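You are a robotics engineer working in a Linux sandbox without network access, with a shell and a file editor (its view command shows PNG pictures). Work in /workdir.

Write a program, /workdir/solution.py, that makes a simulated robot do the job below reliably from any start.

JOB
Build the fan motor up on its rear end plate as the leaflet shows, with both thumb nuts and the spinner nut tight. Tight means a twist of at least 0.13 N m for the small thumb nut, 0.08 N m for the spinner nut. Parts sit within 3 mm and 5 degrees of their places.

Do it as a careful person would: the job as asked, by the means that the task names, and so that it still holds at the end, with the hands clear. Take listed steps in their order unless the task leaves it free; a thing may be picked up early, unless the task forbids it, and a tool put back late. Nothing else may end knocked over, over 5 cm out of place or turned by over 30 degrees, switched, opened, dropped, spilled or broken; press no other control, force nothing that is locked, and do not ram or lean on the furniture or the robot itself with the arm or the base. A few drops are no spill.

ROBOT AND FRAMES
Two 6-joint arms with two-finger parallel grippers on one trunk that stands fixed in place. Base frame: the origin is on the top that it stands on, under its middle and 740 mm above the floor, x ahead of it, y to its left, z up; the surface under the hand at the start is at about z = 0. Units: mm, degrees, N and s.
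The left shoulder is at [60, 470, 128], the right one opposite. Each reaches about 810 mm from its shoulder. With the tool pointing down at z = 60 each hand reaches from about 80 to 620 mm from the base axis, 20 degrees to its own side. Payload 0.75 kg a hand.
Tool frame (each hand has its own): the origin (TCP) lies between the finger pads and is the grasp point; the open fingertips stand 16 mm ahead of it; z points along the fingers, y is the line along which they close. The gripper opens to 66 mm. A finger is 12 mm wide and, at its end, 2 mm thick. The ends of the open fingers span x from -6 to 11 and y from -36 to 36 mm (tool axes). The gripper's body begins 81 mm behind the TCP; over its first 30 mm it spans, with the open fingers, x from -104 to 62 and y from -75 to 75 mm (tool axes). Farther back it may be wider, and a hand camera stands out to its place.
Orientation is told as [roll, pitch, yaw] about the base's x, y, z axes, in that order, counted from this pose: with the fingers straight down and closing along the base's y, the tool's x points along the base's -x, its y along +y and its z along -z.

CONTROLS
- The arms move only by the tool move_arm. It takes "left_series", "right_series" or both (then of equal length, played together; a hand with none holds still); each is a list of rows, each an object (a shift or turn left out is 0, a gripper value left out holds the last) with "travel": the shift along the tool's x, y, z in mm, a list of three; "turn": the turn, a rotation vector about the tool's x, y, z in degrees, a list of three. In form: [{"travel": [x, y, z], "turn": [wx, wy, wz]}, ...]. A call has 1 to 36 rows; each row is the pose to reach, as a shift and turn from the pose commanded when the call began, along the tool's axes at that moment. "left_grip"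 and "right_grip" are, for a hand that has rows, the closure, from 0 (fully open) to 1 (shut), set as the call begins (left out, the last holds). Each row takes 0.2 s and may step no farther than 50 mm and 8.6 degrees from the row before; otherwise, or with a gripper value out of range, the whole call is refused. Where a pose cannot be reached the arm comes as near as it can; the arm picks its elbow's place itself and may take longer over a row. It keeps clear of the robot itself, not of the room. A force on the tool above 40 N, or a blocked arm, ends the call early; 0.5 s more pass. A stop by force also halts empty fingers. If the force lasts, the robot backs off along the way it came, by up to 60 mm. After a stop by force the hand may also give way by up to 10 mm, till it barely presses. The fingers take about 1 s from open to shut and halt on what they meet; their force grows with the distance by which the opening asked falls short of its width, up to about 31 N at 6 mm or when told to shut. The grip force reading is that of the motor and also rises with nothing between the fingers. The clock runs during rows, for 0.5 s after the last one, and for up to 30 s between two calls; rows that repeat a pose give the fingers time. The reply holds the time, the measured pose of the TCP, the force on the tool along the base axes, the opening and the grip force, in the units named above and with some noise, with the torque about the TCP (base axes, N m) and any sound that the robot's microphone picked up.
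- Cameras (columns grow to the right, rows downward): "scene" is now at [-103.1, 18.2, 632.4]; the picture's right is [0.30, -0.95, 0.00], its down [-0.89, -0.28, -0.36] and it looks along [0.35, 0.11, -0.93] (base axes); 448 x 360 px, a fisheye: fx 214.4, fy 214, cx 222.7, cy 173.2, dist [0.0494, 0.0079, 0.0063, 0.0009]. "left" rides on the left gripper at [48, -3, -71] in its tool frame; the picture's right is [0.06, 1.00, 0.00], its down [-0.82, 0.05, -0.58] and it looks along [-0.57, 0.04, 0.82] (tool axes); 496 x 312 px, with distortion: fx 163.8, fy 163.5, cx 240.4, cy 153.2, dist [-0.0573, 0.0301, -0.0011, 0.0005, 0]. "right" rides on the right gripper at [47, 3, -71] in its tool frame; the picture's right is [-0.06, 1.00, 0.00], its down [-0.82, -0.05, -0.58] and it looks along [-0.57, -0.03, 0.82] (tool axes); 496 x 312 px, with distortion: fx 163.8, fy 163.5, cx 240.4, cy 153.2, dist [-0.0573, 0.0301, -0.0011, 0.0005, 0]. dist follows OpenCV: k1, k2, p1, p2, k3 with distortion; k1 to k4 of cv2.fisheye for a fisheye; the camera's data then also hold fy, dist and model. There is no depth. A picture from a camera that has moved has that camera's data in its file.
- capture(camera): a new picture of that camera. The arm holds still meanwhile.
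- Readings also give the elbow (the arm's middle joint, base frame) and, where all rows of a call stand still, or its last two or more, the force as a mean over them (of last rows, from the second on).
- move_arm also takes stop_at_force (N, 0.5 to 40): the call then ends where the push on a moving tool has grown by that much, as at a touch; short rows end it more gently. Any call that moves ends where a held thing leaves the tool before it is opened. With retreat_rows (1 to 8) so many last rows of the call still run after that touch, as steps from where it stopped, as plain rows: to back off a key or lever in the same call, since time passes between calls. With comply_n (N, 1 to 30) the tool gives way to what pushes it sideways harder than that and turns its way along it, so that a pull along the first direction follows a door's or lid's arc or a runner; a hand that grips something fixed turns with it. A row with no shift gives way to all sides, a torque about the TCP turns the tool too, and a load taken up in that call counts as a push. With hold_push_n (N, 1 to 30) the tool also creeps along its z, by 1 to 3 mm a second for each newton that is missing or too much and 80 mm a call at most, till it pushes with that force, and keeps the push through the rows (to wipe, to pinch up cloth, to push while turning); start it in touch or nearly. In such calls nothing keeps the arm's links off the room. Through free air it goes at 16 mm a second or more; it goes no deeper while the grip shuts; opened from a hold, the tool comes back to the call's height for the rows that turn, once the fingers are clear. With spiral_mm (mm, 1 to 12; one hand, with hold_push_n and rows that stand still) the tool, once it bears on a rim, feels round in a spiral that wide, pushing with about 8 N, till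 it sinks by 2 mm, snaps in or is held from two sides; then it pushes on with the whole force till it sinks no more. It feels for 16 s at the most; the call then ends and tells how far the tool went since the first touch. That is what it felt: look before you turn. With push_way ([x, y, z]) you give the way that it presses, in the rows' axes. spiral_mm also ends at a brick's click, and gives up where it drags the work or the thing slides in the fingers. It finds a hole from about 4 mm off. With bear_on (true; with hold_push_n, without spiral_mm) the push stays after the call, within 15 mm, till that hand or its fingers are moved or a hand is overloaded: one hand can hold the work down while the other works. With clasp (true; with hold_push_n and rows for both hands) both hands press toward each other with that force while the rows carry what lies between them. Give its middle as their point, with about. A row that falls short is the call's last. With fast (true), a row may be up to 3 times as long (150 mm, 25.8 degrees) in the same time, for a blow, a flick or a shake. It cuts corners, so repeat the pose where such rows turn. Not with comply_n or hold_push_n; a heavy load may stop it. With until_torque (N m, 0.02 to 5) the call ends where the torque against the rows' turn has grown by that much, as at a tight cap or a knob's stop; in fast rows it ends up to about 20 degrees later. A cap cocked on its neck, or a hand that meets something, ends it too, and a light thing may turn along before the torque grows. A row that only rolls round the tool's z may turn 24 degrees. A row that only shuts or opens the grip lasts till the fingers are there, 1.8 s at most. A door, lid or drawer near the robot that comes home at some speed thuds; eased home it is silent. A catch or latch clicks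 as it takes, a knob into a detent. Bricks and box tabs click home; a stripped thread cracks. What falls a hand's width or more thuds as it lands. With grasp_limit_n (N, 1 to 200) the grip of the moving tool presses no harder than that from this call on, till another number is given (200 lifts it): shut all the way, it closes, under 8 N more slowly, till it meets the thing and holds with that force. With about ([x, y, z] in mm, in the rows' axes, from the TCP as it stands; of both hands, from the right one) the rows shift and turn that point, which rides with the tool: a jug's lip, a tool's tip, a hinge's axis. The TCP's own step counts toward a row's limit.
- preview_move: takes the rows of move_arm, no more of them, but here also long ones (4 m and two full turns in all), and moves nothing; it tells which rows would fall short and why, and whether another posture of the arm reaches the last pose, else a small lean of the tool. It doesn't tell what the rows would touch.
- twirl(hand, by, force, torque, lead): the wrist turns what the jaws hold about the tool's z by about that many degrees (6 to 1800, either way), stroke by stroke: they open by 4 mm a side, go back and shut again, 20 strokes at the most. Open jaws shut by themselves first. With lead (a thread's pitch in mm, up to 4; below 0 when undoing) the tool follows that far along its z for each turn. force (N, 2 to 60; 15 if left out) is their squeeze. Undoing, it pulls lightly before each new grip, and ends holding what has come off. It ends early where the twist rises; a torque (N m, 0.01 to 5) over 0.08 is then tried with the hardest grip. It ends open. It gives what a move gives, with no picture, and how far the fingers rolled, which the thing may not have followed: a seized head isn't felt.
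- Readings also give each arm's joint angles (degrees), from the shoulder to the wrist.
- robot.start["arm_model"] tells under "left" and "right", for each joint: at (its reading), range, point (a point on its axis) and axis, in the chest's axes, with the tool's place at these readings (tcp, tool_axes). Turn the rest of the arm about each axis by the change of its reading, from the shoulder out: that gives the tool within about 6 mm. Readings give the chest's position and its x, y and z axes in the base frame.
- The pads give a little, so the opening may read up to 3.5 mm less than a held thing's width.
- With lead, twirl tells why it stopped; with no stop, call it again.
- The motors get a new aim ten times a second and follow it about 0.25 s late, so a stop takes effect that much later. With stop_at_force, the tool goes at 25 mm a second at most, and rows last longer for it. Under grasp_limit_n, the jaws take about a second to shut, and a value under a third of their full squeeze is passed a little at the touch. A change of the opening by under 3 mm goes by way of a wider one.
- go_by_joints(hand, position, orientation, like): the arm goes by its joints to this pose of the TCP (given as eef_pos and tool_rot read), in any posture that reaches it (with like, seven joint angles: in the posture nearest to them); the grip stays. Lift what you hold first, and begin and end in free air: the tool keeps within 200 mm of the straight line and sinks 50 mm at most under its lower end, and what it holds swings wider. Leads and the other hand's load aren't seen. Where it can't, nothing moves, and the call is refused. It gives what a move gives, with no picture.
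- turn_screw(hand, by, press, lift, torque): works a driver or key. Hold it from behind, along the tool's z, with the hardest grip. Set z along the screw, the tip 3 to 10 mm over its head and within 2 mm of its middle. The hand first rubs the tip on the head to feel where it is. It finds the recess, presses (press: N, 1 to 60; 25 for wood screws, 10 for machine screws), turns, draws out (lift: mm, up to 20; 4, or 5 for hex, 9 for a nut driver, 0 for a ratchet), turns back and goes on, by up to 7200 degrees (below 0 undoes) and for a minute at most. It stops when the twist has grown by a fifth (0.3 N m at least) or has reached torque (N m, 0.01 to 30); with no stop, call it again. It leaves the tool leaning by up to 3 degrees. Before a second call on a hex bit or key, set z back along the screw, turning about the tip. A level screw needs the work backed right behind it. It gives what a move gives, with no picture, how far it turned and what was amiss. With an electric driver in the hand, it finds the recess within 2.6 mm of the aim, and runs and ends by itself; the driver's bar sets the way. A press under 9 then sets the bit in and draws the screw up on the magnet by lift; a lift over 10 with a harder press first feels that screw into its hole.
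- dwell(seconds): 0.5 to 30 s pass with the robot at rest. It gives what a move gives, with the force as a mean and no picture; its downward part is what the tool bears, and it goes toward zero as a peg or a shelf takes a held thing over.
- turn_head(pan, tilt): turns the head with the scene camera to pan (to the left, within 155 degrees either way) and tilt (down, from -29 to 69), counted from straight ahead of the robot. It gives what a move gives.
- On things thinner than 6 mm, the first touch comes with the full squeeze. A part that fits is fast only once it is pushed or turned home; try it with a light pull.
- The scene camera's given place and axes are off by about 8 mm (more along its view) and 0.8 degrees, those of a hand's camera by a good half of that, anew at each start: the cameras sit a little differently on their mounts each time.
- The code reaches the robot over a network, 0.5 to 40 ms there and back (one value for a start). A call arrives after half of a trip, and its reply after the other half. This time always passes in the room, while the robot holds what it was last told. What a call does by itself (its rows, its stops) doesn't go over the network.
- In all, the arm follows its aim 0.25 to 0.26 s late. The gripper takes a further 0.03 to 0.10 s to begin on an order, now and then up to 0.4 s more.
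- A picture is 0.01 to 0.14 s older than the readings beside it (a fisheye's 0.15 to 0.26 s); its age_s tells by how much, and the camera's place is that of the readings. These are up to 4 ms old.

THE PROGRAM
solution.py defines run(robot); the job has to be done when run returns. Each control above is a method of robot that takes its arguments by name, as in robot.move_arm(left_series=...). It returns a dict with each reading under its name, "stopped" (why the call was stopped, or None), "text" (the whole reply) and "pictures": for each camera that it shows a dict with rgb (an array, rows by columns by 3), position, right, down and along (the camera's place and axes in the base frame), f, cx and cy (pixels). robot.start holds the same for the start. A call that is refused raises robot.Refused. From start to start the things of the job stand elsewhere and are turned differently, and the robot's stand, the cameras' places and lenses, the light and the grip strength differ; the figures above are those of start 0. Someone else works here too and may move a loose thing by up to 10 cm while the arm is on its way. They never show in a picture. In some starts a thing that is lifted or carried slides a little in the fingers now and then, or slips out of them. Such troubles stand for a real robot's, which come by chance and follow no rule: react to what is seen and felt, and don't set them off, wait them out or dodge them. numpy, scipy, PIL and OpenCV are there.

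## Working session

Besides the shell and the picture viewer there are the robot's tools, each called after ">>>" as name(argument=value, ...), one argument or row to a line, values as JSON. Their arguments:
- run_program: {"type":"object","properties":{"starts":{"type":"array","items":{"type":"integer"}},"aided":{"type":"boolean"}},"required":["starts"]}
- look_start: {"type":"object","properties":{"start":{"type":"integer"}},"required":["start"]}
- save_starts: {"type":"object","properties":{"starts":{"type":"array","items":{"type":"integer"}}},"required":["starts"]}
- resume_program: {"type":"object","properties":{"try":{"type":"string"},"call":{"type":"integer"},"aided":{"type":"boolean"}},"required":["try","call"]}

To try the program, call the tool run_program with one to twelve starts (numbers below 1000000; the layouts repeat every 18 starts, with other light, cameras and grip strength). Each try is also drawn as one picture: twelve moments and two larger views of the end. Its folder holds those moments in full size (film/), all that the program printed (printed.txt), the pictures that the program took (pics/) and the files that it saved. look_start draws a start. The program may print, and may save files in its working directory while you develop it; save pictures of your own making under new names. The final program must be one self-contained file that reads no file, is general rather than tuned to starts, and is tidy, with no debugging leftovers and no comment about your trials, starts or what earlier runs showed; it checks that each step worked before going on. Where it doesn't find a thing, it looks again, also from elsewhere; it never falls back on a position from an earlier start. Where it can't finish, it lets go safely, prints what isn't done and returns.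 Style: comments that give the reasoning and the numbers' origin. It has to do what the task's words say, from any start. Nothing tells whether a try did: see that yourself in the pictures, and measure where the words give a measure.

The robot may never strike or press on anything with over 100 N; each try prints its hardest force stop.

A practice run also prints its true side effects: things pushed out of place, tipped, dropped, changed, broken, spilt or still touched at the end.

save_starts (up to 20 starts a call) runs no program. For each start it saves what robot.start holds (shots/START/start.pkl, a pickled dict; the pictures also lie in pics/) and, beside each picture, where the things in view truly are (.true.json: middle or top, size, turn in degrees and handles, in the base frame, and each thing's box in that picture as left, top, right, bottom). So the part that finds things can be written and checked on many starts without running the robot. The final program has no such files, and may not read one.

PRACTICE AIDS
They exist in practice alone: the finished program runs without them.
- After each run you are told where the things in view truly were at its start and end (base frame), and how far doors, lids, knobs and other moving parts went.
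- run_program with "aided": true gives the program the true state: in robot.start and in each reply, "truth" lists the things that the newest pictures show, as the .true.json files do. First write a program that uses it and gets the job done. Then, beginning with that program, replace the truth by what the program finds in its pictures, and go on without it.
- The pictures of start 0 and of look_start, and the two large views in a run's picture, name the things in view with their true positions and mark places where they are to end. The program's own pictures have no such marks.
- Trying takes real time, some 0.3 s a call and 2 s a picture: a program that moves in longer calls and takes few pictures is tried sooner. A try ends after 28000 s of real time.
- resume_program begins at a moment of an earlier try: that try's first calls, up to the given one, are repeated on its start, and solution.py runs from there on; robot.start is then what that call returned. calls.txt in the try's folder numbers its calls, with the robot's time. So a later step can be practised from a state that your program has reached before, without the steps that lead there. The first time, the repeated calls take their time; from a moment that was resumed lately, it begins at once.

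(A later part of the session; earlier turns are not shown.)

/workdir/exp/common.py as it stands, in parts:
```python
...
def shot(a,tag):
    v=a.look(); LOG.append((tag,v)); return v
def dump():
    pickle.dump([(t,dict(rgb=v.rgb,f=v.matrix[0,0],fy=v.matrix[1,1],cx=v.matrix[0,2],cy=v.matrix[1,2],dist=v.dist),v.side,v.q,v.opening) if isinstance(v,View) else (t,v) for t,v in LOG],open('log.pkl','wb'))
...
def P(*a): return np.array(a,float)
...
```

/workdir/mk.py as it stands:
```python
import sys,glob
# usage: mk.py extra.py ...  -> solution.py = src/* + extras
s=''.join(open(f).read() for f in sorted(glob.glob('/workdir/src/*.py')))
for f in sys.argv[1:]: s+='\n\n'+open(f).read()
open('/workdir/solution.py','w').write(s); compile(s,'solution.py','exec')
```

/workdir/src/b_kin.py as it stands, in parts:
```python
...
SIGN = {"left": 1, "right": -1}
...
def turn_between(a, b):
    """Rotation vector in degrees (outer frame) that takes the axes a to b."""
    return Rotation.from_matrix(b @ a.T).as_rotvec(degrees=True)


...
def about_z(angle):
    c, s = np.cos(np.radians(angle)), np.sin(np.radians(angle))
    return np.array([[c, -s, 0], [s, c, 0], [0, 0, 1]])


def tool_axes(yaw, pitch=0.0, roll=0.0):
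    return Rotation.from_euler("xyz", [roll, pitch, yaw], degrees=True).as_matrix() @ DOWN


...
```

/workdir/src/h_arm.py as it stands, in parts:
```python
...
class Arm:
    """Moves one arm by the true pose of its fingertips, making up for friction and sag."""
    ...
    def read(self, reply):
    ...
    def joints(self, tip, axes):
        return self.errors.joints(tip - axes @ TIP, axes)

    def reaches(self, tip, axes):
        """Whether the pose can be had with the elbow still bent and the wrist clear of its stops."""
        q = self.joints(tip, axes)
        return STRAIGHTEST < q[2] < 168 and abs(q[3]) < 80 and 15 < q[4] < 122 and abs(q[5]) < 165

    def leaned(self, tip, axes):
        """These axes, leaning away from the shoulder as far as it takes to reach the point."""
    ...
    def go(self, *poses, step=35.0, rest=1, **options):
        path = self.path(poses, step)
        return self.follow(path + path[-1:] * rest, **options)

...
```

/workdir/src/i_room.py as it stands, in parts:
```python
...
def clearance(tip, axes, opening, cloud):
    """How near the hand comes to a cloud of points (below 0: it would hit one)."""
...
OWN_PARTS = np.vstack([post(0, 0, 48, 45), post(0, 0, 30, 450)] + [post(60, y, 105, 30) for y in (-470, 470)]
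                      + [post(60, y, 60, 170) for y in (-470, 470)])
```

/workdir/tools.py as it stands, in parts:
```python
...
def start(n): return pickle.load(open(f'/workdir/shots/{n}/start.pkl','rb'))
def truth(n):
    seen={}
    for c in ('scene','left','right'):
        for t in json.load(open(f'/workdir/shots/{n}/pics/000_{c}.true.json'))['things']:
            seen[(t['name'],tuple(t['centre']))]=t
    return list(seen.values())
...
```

View /workdir/v/a.png

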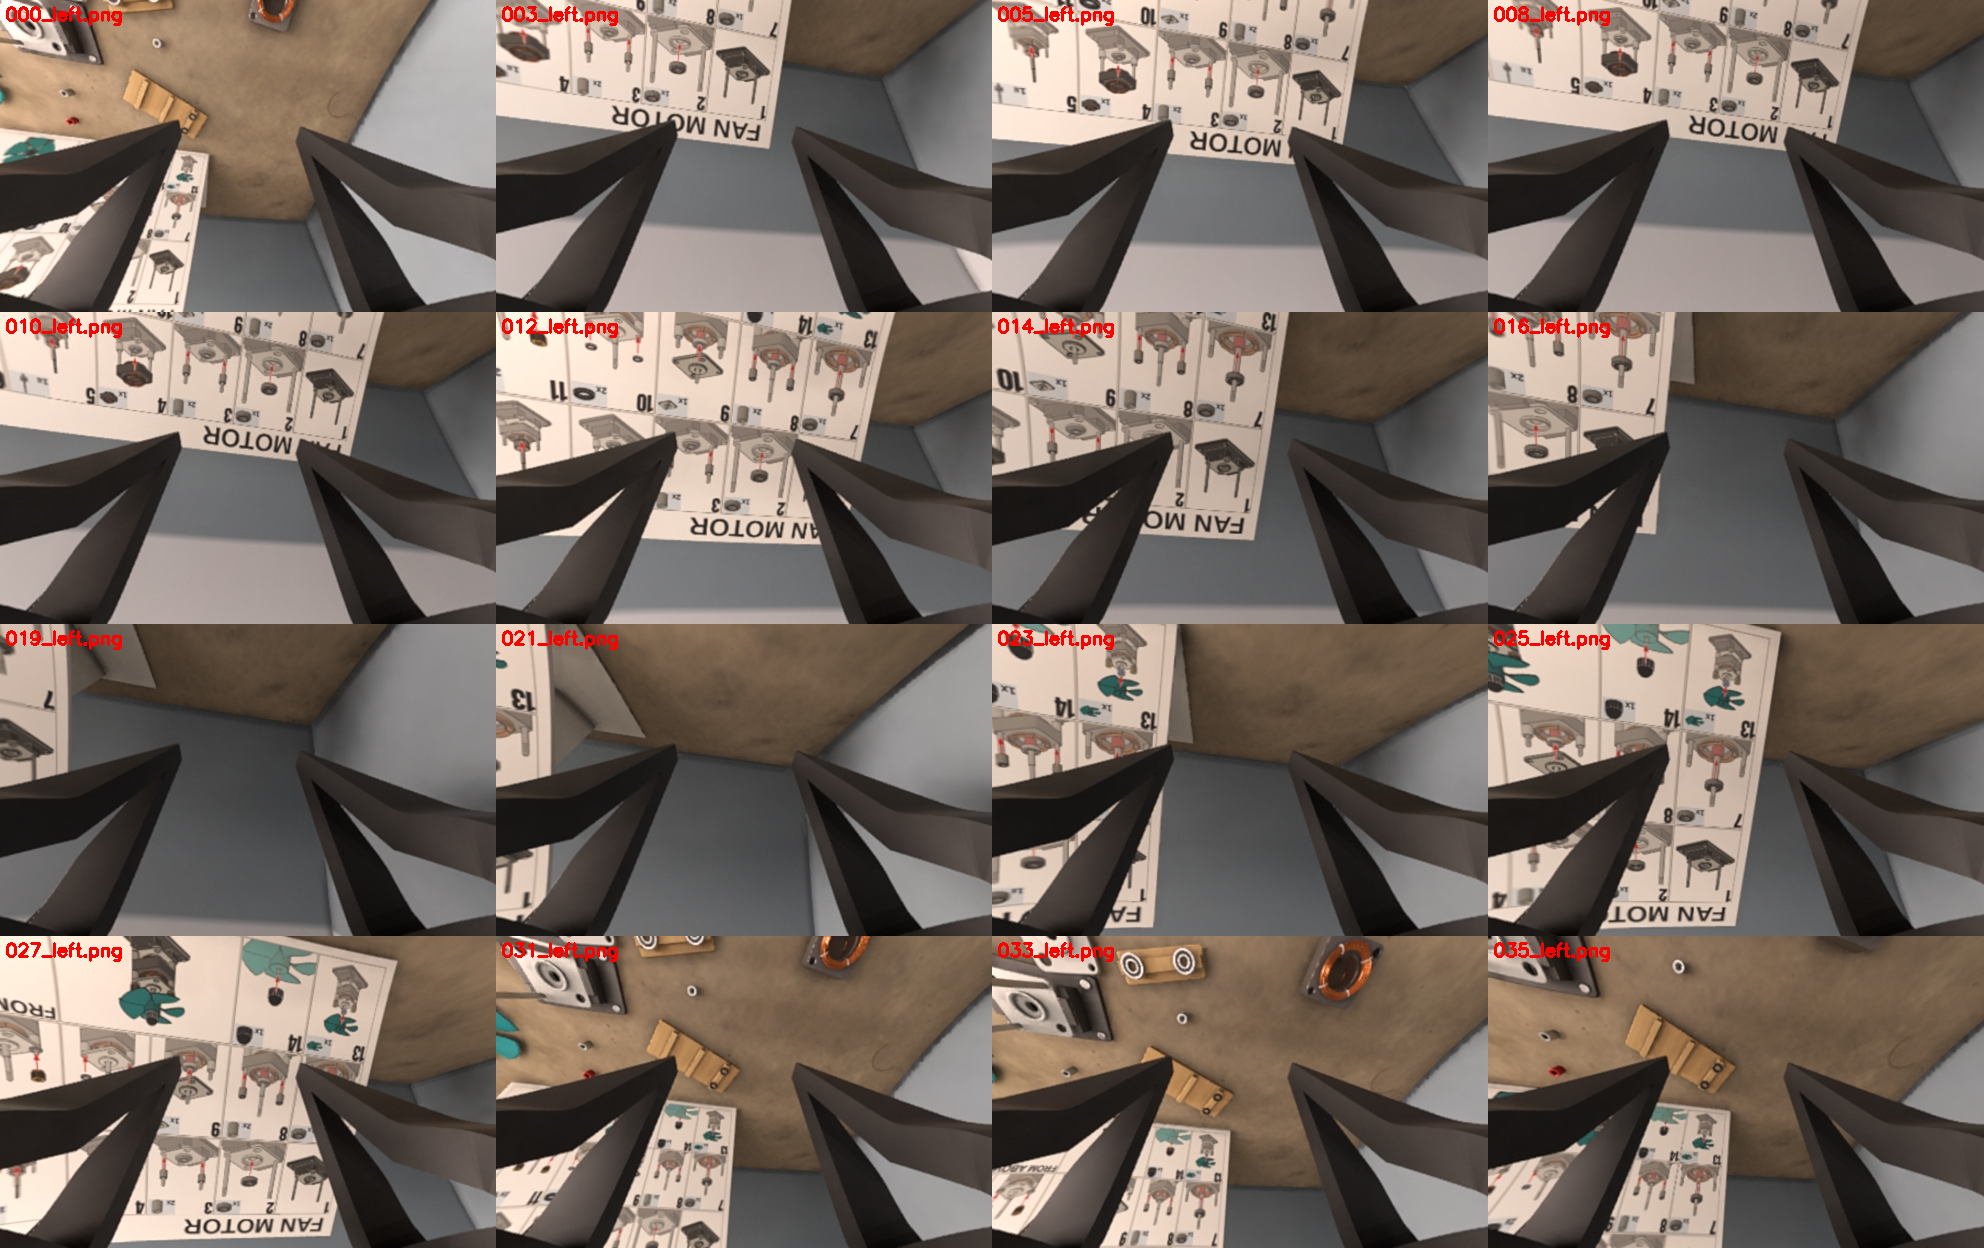

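```bash
cd /workdir && tail -32 runs/005_start1/solution.py | cut -c1-260; cat t2.py t4.py; python - <<'E'
from tools import *
for n in range(18):
    s=start(n); print(n,s['left_eef_pos'],s['left_tool_rot'],s['right_eef_pos'],s['right_tool_rot'])
print(truth(1)[0]); print(sorted({t['name'] for n in range(18) for t in truth(n)}))
print(start(1)['arm_model']['left'])
E
```

```text
        d=np.array(q,float); d[i]+=1e-3; p2,R2=fk(d,side)
        J[:3,i]=(p2-p)/np.radians(1e-3)/1000; J[3:,i]=Rot.from_matrix(R2@R.T).as_rotvec()/np.radians(1e-3)
    return J
def run(robot):
    A={s:Arm(robot,s) for s in('left','right')}; log=[]; t00=time.time()
    import datetime; print(datetime.datetime.now())
    def go(a,tag,p=None,R=None,shot=False,**kw):
        t=time.time(); r=a.go(p,R,**kw); dt=time.time()-t
        pic=robot.capture(camera=a.side)['pictures'][a.side] if shot else None
        log.append(dict(tag=tag,side=a.side,cmd=a.p.copy(),cmdR=a.R.copy(),r={k:v for k,v in r.items() if k!='pictures'},pic=pic,dt=dt))
    for s,a in A.items():
        p=[300,420 if s=='left' else -420,300]; t=time.time()
        r=robot.go_by_joints(hand=s,position=p,orientation=[0,0,0]); a.p=np.array(p,float); a.R=rpy(0,0,0); a.r=r
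        print(s,time.time()-t,r['time'],r[s+'_eef_pos'],r[s+'_tool_rot'],r['text'][:60])
    for pan in (0,25,-25):
        r=robot.turn_head(pan=pan,tilt=69); log.append(dict(tag='scene',side='scene',r=None,pic=robot.capture(camera='scene')['pictures']['scene']))
    for s,a in A.items():
        k=1 if s=='left' else -1
        for x,y in ((400,360),(400,160),(380,20),(260,10),(260,190),(260,380),(150,220),(160,60)):
            go(a,'survey',[x,k*y,200],rpy(0,12,0),shot=True,hold=2)
        if s=='left':
            for yaw in (-90,-45,0,45,90):
                R=rpy(0,0,yaw); go(a,'fix',np.array([310,90,185])+25*R[:,0],R,shot=True,hold=2)
            go(a,'shut',[300,200,200],rpy(0,0,0),grip=1,hold=6,shot=True)
            go(a,'shut',grip=0.8,hold=4,shot=True)
            q=ik(a.p,a.R,s)
            for j,d in ((4,.04),(3,.04),(0,.04)):
                for i in [1]*10+[-1]*10:
                    q[j]+=i*d; go(a,'micro%d'%j,*fk(q,s))
            go(a,'open',grip=0,hold=4)
        go(a,'park',[260,k*400,300],rpy(0,0,0))
    pickle.dump(log,open('log.pkl','wb')); print(datetime.datetime.now(),time.time()-t00)
from dev import *
err={s:Errors(s,v) for s,v in pickle.load(open('exp/err1.pkl','rb')).items()}
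V=oldviews(['runs/006_start1/log.pkl'],err)[:4]
for v in V: v.position,v.axes=err['left'].mount()
def tri(obs,sg):
    return triangulate(np.array([V[i].position-[0,sg*V[i].opening/2,0] for i,_ in obs]),np.array([V[i].axes@V[i].local_rays(np.array(uv)/5+[149.6,104.6])[0] for i,uv in obs]),np.zeros(len(obs),int),np.ones(len(obs)))[0]
print('A-',tri([(0,(142,73)),(1,(236,78)),(2,(310,82)),(3,(388,87))],-1),'B-',tri([(0,(157,152)),(1,(244,157)),(2,(315,160)),(3,(390,162))],-1))
print('A+',tri([(0,(755,109)),(1,(666,103)),(2,(594,98)),(3,(514,95))],1),'B+',tri([(0,(730,183)),(1,(646,178)),(2,(577,172)),(3,(506,168))],1))
print('K-',tri([(2,(10,362)),(3,(200,372))],-1),'K+',tri([(2,(865,375)),(3,(720,395))],1))
def seg(a,b,t0,t1,n): 
    t=np.linspace(t0,t1,n)[:,None]; d=(b-a)/np.linalg.norm(b-a); return a+(b-a)*t,np.tile(d,(n,1))
def edges(z):
    o=[]
    for v in V:
        P=[];T=[]
        for sg,w in ((-1,z[:12]),(1,z[12:])):
            y=np.array([0,sg*v.opening/2,0]); A=w[:3]+y; B=w[3:6]+y; D=np.r_[w[6:8],-20]+y; E=np.r_[w[8:10],-20]+y; A2=A+[w[10],sg*w[11],0]
            for a in (seg(A,B,.15,.85,8),seg(A2,D,.08,.9,30),seg(B,E,.08,.9,30)): P.append(a[0]); T.append(a[1])
        o.append((v,np.vstack(P),np.vstack(T)))
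    return o
z0=np.array([7,0,16,-3,0,16,19,-13,-15,0,0,.8, 7,0,16,-3,0,16,19,13,-15,0,0,.8])
z0[:3]=tri([(0,(142,73)),(3,(388,87))],-1); z0[3:6]=tri([(0,(157,152)),(3,(390,162))],-1); z0[12:15]=tri([(0,(755,109)),(3,(514,95))],1); z0[15:18]=tri([(0,(730,183)),(3,(506,168))],1)
z,sd,f=fit_edges(edges,z0,np.tile([3]*10+[.01,.01],2),(10,8,6,4,3,2,1.5,1,1)); print(z.reshape(2,-1),sd.reshape(2,-1),f)
sheet([draw(v,p,3,(100,100,280,120)) for v,p,t in edges(z)],2,1,'v/a.png')
from dev import *
for n in range(18):
    T=truth(n); d={}
    for t in T: d.setdefault(t['name'].split()[-1] if t['name']!='spinner nut' else 'spinner',[]).append([int(x) for x in t['centre'][:2]])
    print(n,*[f"{k[:4]}{d.get(k)}".replace(' ','') for k in ('block','rotor','stator','plate','impeller','bearing','washer')])
E=pickle.load(open('exp/err1.pkl','rb'))
errors={s:Errors(s,E[s]) for s in E}
log=pickle.load(open('runs/006_start1/log.pkl','rb'))
V=oldviews(['runs/006_start1/log.pkl'],errors); ims=[]
for i in (5,6,7):
    r=log[i]['r']; o=r['left_tool_rot']; p,A=errors['left'].tool(inverse('left',np.array(r['left_eef_pos']),tool_axes(o[2],o[1],o[0])))
    g=np.array([(x,0,z) for x in range(-100,101,20) for z in range(-125,16,20)]+[(48,-3,-71)]*1,float)
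    if i==5: g=g[:,[1,0,2]]
    ims.append(crop(V[i],p+A@[0,0,-55],85,530,pts=p+g@A.T))
sheet(ims,3,1,'v/a.png')
0 [329.1, 333.1, 253.2] [0.5, 0.9, -0.2] [286.4, -26.0, 250.3] [-1.1, 0.6, 0.5]
1 [340.5, 369.1, 253.6] [0.4, 0.9, -0.1] [300.4, -469.9, 323.8] [-0.1, 1.0, 0.3]
2 [305.3, 179.3, 252.0] [0.8, 0.8, -0.2] [341.3, -86.1, 250.2] [-1.1, 0.9, 0.6]
3 [309.9, 427.3, 331.6] [0.3, 0.9, 0.1] [300.4, -469.8, 324.1] [0.0, 1.0, 0.2]
4 [276.0, 315.0, 348.1] [0.6, 0.8, 0.0] [300.0, -469.2, 324.0] [-0.1, 1.0, 0.5]
5 [304.8, 287.7, 339.1] [0.6, 0.8, 0.1] [287.1, -16.7, 249.5] [-1.1, 0.6, 0.6]
6 [306.4, 178.0, 283.0] [0.9, 0.8, -0.2] [340.4, -89.7, 250.4] [-1.0, 0.8, 0.5]
7 [280.3, 310.8, 310.1] [0.6, 0.9, -0.1] [300.5, -470.3, 323.9] [0.1, 1.0, 0.2]
8 [338.5, 462.4, 273.1] [0.1, 1.1, -0.1] [300.4, -469.6, 324.0] [-0.1, 1.0, 0.1]
9 [369.8, 423.6, 252.8] [0.3, 1.1, 0.0] [300.2, -469.8, 324.1] [0.0, 1.0, -0.2]
10 [269.4, 321.0, 365.2] [0.6, 0.8, -0.1] [300.2, -469.5, 323.8] [-0.1, 1.0, 0.4]
11 [298.4, 336.1, 253.6] [0.5, 0.9, 0.0] [300.2, -469.4, 324.4] [-0.1, 0.9, 0.5]
12 [344.8, 446.5, 253.0] [0.1, 1.0, 0.1] [300.2, -469.2, 324.2] [-0.1, 0.9, 0.5]
13 [345.3, 236.2, 251.8] [0.8, 1.0, -0.1] [344.3, -74.1, 250.3] [-1.0, 0.8, 0.5]
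14 [318.8, 271.8, 290.9] [0.6, 0.9, 0.0] [286.5, -26.5, 250.0] [-1.2, 0.7, 0.4]
15 [307.5, 175.3, 252.1] [0.9, 0.7, -0.2] [344.1, -72.1, 250.5] [-1.0, 0.8, 0.5]
16 [299.2, 188.6, 251.8] [1.0, 0.9, -0.2] [338.8, -94.7, 250.5] [-1.0, 0.8, 0.5]
17 [320.4, 465.4, 343.3] [0.1, 1.1, 0.0] [300.4, -469.5, 324.0] [-0.1, 1.0, 0.5]
{'name': 'motor bearing', 'centre': [256.0, 190.0, 21.0], 'size': [22.0, 22.0, 7.0], 'yaw': -78.0, 'tilt': 0, 'foot_top_z': [17.0, 24.0]}
['bearing rest', 'drive collar', 'fan impeller', 'fibre washer', 'front end plate', 'motor bearing', 'motor rotor', 'narrow wedge', 'parts rest', 'rotor block', 'shaft spacer', 'small thumb nut', 'spinner nut', 'stator leaflet', 'stud sleeve', 'wide wedge', 'wide wedge block', 'wound stator']
{'at': [19.85, -10.86, 0.0, 97.15, -0.07, 94.68, 19.66], 'range': [[-175.0, 175.0], [-104.0, 70.0], [0.0, 0.0], [2.0, 178.0], [-175.0, 175.0], [-105.0, 126.0], [-175.0, 175.0]], 'point': [[60.0, 470.0, -48.0], [60.0, 470.0, 0.0], [60.0, 470.0, 0.0], [61.9, 469.3, 305.9], [249.6, 401.5, 318.8], [343.4, 367.7, 325.3], [341.8, 368.4, 220.5]], 'axis': [[0.0, 0.0, -1.0], [0.3396, 0.9406, 0.0], [0.0, 0.0, 0.0], [0.3396, 0.9406, 0.0], [-0.9386, 0.3389, -0.0646], [0.3395, 0.9406, 0.0012], [0.0156, -0.007, 0.9999]], 'slides': [False, False, False, False, False, False, False], 'tcp': [340.4, 369.0, 125.6], 'tool_axes': [[-0.9999, 0.0025, 0.0148], [0.0026, 1.0, 0.0069], [-0.0148, 0.0069, -0.9999]]}
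```

View /workdir/v/all0.png

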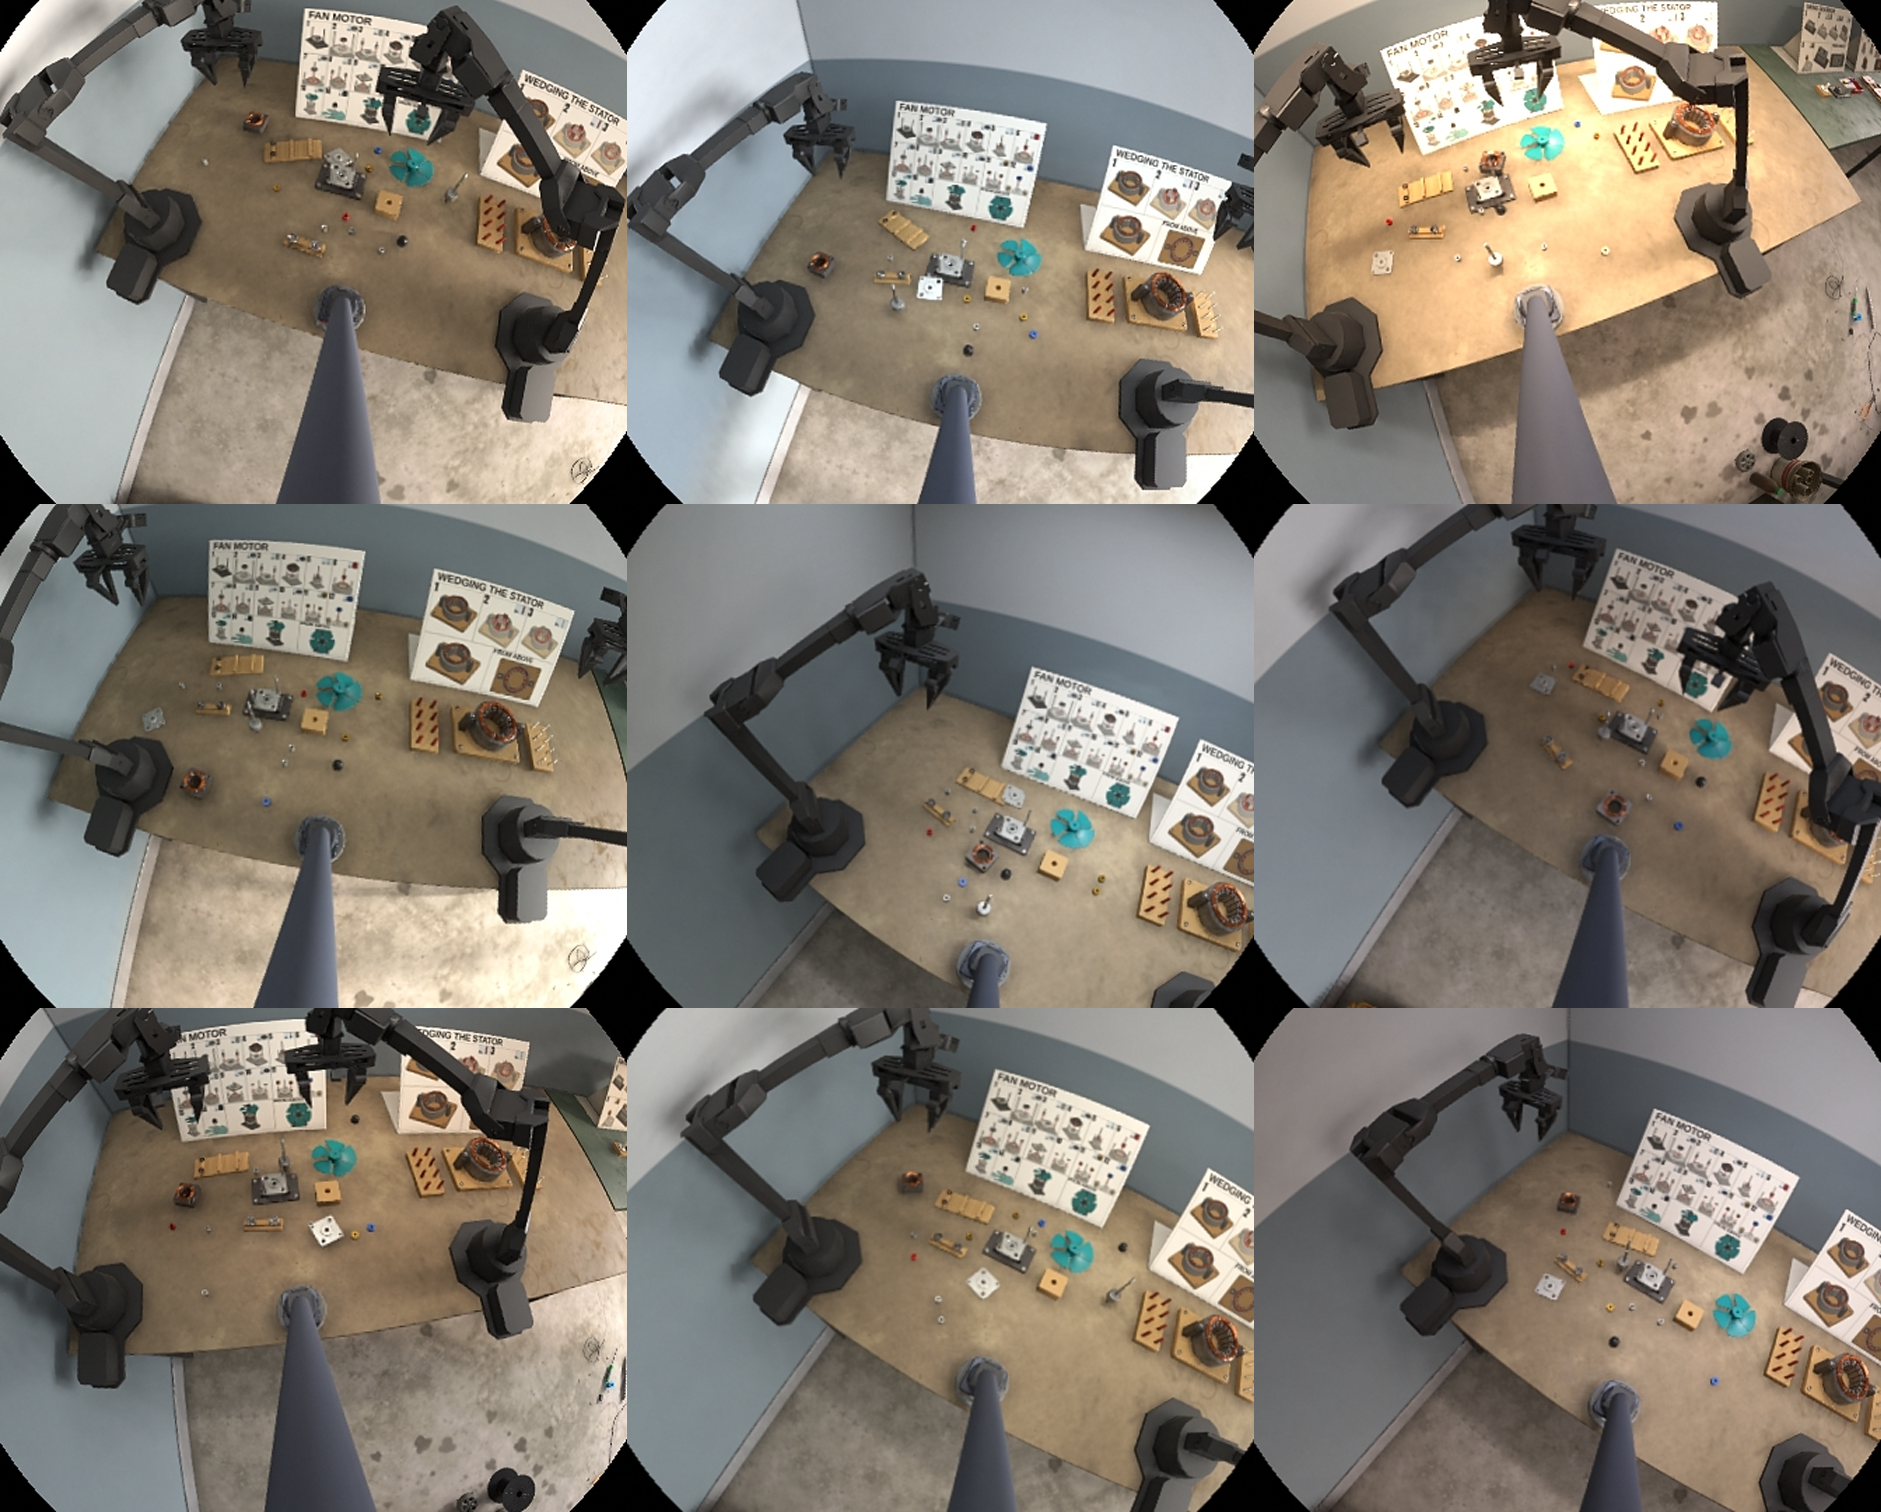

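```bash
cd /workdir && cat > t5.py <<'E'
from dev import *
short={'motor bearing':'be','stud sleeve':'sl','wound stator':'st','motor rotor':'ro','shaft spacer':'sp','front end plate':'pl','fibre washer':'wa','small thumb nut':'nu','drive collar':'co','fan impeller':'im','spinner nut':'SP','rotor block':'BL','parts rest':'PR','bearing rest':'BR'}
for n in range(18):
    T=truth(n); d={}
    for t in T:
        if t['name'] in short: d.setdefault(short[t['name']],[]).append('%d,%d'%tuple(t['centre'][:2])+('/t%d z%d'%(t['tilt'],t['foot_top_z'][0]) if t['tilt']>1 or (t['name']=='front end plate') else ''))
    print(n,*[f"{k}({' '.join(d.get(k,[]))})" for k in short.values()])
print([t for t in truth(1) if t['name'] in('rotor block','parts rest','bearing rest','front end plate','stator leaflet','wide wedge block')])
E
python t5.py
```

```text
0 be(121,87 123,141) sl(184,20 172,82 158,-55 267,443) st(425,357) ro(343,-190) sp(216,44) pl(374,105/t7 z0) wa(365,280 331,267) nu(241,223 366,22) co(437,11) im(413,-85) SP() BL() PR() BR()
1 be(256,190 246,243) sl(293,-113 303,238 171,-12 403,63) st(233,408) ro(172,173) sp(460,46) pl(244,116/t8 z0) wa(449,275 418,292) nu(236,23 218,-117) co(182,-146) im(392,-91) SP() BL() PR() BR()
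2 be(253,178 270,229) sl(168,139 264,60 404,75) st(389,3) ro(127,54) sp(325,301) pl(224,333/t0 z0) wa(406,241 370,242) nu(389,-281) co(449,-250) im(415,-138) SP(255,15) BL(275,-95) PR() BR()
3 be(279,294 273,347) sl(345,324 160,104 199,96) st(72,290) ro(232,188) sp(358,97) pl(221,481/t0 z0) wa() nu(384,-94 248,-23) co() im(382,9) SP(176,-14) BL() PR(428,302) BR(276,321)
4 be(269,239 281,292) sl(326,187 90,133 272,167) st(215,112) ro(102,52) sp(212,253) pl(420,116/t11 z0) wa(433,253 397,254) nu(299,-170 262,-165) co(142,122) im(404,-61) SP(206,45) BL() PR() BR()
5 be(158,189 177,240) sl(390,35 172,-26 243,25 387,355) st(110,33) ro(252,134) sp() pl(328,351/t0 z0) wa() nu(433,48 306,163) co(147,-114) im(403,-111) SP(272,-124) BL(275,-45) PR(410,220) BR()
6 be(213,39 219,92) sl(195,-46 367,74 218,198) st(319,254) ro(365,-1) sp(241,294) pl(174,-77/t3 z13) wa(428,220 392,220) nu(172,-92) co(176,-184) im(389,-131) SP(525,-217) BL(275,-95) PR() BR()
7 be(246,190 245,244) sl(112,163 389,43) st(364,397) ro(310,-189) sp(176,269) pl(201,98/t0 z0) wa() nu(416,109 294,182) co(434,39) im(395,-62) SP(485,-192) BL() PR(375,240) BR(245,217)
8 be(222,238 230,291) sl(223,7 388,43 218,82) st(397,392) ro(298,156) sp(308,347) pl(153,274/t0 z0) wa(407,236 372,228) nu(281,210 188,124) co(167,-170) im(351,-154) SP(122,73) BL() PR() BR()
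9 be(337,159 339,213) sl(194,53 239,246 278,263) st(139,130) ro(246,88) sp(363,60) pl(442,264/t3 z17) wa() nu(246,157 460,90) co() im(389,-45) SP(147,-191) BL() PR(441,232) BR(338,186)
10 be(272,215 271,269) sl(389,40 439,97 261,17) st(62,206) ro(183,80) sp(445,62) pl(359,293/t0 z17) wa() nu(218,-64 292,-244) co(387,128) im(395,-72) SP(146,-97) BL() PR() BR()
11 be(175,168 173,222) sl(192,82) st(259,196) ro(139,-147) sp(324,54) pl(376,306/t0 z0) wa(378,220 342,220) nu(188,-35) co(245,97) im(345,-94) SP(249,-200) BL() PR(360,170) BR(174,195)
12 be() sl(209,440 354,116) st(105,328) ro(40,-122) sp() pl(282,309/t0 z0) wa(384,278 348,272) nu(300,-37) co() im(250,-165) SP(239,171) BL() PR(375,226) BR(85,186)
13 be(276,199 255,249) sl(211,6 377,52) st(108,101) ro(151,-335) sp() pl(361,333/t0 z0) wa(381,222 345,224) nu(229,-168) co(329,-24) im(335,-125) SP(346,-277) BL(225,-95) PR(360,173) BR(266,224)
14 be(186,132 180,185) sl(433,300 127,-49 268,235 187,277) st(283,322) ro(210,69) sp() pl(342,150/t9 z0) wa(363,105 331,89) nu(29,-157 280,-42) co(263,139) im(336,-139) SP(194,-3) BL() PR() BR()
15 be(194,124 191,177) sl(193,37 353,246 391,33) st(121,179) ro(111,38) sp(203,-35) pl(262,187/t0 z0) wa(389,187 353,192) nu(325,-247 243,-206) co(298,-37) im(337,-142) SP(164,-239) BL() PR() BR()
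16 be(224,163 200,212) sl(204,99 191,-31 313,112 397,102) st(169,33) ro(133,238) sp(215,292) pl(337,308/t20 z0) wa(350,278/t13 z16 315,269) nu(238,-37) co(431,-47) im(372,-165) SP(386,47) BL() PR() BR()
17 be(225,133 205,183) sl(148,172 440,87 291,9 256,295) st(178,327) ro(297,215) sp(254,363) pl(394,294/t1 z19) wa() nu(255,9) co(145,107) im(389,-126) SP(140,-111) BL() PR() BR()
[{'name': 'front end plate', 'centre': [244.0, 116.0, 9.0], 'size': [58.0, 58.0, 9.0], 'yaw': -172.0, 'tilt': 8, 'foot_top_z': [0.0, 18.0], 'box': [587, -158, 815, -12]}]
```

```bash
cd /workdir && cat > exp/survey.py <<'E'
SURVEY = [(260, 440, 200, 0, 0, 0), (380, 420, 190, 0, 8, 0), (380, 280, 175, 0, 0, 10), (380, 140, 190, 0, 5, -10),
          (360, 20, 175, 0, 0, 0), (270, 20, 190, 0, 10, 0), (270, 160, 175, 0, 15, 0), (270, 300, 190, 0, -12, 0),
          (150, 250, 175, 0, 10, 0), (150, 130, 190, 0, 0, 12), (160, 20, 175, 0, 8, 0),
          (170, 60, 175, -60, 0, 0), (290, 30, 175, -90, 0, 0), (330, 150, 180, -100, 10, 0), (340, 290, 190, -90, 0, -12),
          (300, 410, 175, -120, 0, 0), (200, 240, 175, -170, 0, 0),
          (180, 130, 180, 80, 0, 0), (310, 70, 175, 70, 0, 0), (330, 230, 180, 90, 10, 0), (300, 370, 175, 90, 0, 12)]
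def run(robot):
    A={s:Arm(robot,s) for s in('left','right')}
    def park(a): a.go((P(250,420*SIGN[a.side],230),tool_axes(0)),step=42)
    try:
        park(A['right'])
        for s,a in A.items():
            k=SIGN[s]
            for x,y,z,yaw,pitch,roll in SURVEY:
                if s=='right' and y>400: continue
                tip=P(x,k*y,z); ax=a.leaned(tip,about_z(k*yaw)@tool_axes(0,pitch,k*roll))
                a.go((tip,ax),step=42,rest=2); shot(a,'survey'); print(s,(x,y,yaw),a.tip-tip,turn_between(ax,a.axes),a.q,a.reply['time'],a.reply['stopped'] or '')
            park(a)
    finally: dump()
E
cat > t5.py <<'E'
from dev import *
exec(open('exp/survey.py').read())
class R: start=start(1)
for s in('left','right'):
    a=Arm(R,s); k=SIGN[s]
    for x,y,z,yaw,pitch,roll in SURVEY:
        tip=np.array([x,k*y,z],float); a0=about_z(k*yaw)@tool_axes(0,pitch,k*roll); ax=a.leaned(tip,a0)
        print(s,(x,y,yaw),a.joints(tip,ax).round(),a.reaches(tip,ax),'%.0f'%np.linalg.norm(turn_between(a0,ax)),'%.0f'%clearance(tip,ax,66,OWN_PARTS))
E
python t5.py
```

```text
left (260, 440, 0) [  8. -29. 120.  -0.  89.   8.] True 0 40
left (380, 420, 0) [ 8. -0. 95.  1. 93.  8.] True 0 40
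left (380, 280, 0) [35.  7. 89. -8. 90. 36.] True 0 40
left (380, 140, 0) [41. 18. 71. 11. 88. 41.] True 0 40
left (360, 20, 0) [ 56.  42.  32.   0. 104.  56.] True 2 40
left (270, 20, 0) [ 61.  35.  43.   9. 107.  63.] True 0 40
left (270, 160, 0) [49. 10. 86. 11. 94. 49.] True 0 40
left (270, 300, 0) [ 45. -22. 118.  -9.  76.  47.] True 0 40
left (150, 250, 0) [ 59. -19. 117.   9.  87.  58.] True 0 40
left (150, 130, 0) [76.  7. 86. -3. 98. 76.] True 0 40
left (160, 20, 0) [74. 22. 67.  8. 93. 74.] True 0 40
left (170, 60, -60) [75. 14. 79. -0. 87. 15.] True 0 40
left (290, 30, -90) [ 63.  30.  54.  -0.  96. -27.] True 0 40
left (330, 150, -100) [ 54.  17.  74.  -7.  96. -46.] True 0 40
left (340, 290, -90) [ 29.   3.  92.   6.  96. -60.] True 0 40
left (300, 410, -120) [  15.  -21.  118.   -0.   82. -105.] True 0 40
left (200, 240, -170) [  59.  -17.  115.   -0.   82. -111.] True 0 40
left (180, 130, 80) [ 70.  -0.  96.  -0.  84. 150.] True 0 40
left (310, 70, 70) [ 58.  22.  66.  -0.  91. 128.] True 0 40
left (330, 230, 90) [ 36.  -4. 102.   8.  76. 125.] True 0 40
left (300, 370, 90) [ 19. -10. 110.   4.  92. 109.] True 0 40
right (260, 440, 0) [  8. -29. 120.   0.  89.   8.] True 0 40
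right (380, 420, 0) [ 8. -0. 95.  1. 93.  8.] True 0 40
right (380, 280, 0) [35.  7. 89. -8. 90. 36.] True 0 40
right (380, 140, 0) [41. 18. 71. 11. 88. 41.] True 0 40
right (360, 20, 0) [ 56.  42.  32.   0. 104.  56.] True 2 40
right (270, 20, 0) [ 61.  35.  43.   9. 107.  63.] True 0 40
right (270, 160, 0) [49. 10. 86. 11. 94. 49.] True 0 40
right (270, 300, 0) [ 45. -22. 118.  -9.  76.  47.] True 0 40
right (150, 250, 0) [ 59. -19. 117.   9.  87.  58.] True 0 40
right (150, 130, 0) [76.  7. 86. -3. 98. 76.] True 0 40
right (160, 20, 0) [74. 22. 67.  8. 93. 74.] True 0 40
right (170, 60, -60) [75. 14. 79.  0. 87. 15.] True 0 40
right (290, 30, -90) [ 63.  30.  54.   0.  96. -27.] True 0 40
right (330, 150, -100) [ 54.  17.  74.  -7.  96. -46.] True 0 40
right (340, 290, -90) [ 29.   3.  92.   6.  96. -60.] True 0 40
right (300, 410, -120) [  15.  -21.  118.    0.   82. -105.] True 0 40
right (200, 240, -170) [  59.  -17.  115.    0.   82. -111.] True 0 40
right (180, 130, 80) [ 70.  -0.  96.   0.  84. 150.] True 0 40
right (310, 70, 70) [ 58.  22.  66.   0.  91. 128.] True 0 40
right (330, 230, 90) [ 36.  -4. 102.   8.  76. 125.] True 0 40
right (300, 370, 90) [ 19. -10. 110.   4.  92. 109.] True 0 40
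```

```bash
cd /workdir && python - <<'E'
s=open('exp/survey.py').read()
s=s.replace("print(s,(x,y,yaw),a.tip-tip,turn_between(ax,a.axes),a.q,a.reply['time'],a.reply['stopped'] or '')","print(s,(x,y,yaw),a.tip-tip,turn_between(ax,a.axes),a.q,a.reply['time'],a.reply['stopped'] or '',file=F)").replace("    try:\n","    F=open('log.txt','w')\n    try:\n").replace("finally: dump()","finally: dump(); F.close()")
open('exp/survey.py','w').write(s)
E
python mk.py exp/common.py exp/survey.py
```

```text
(no output)
```

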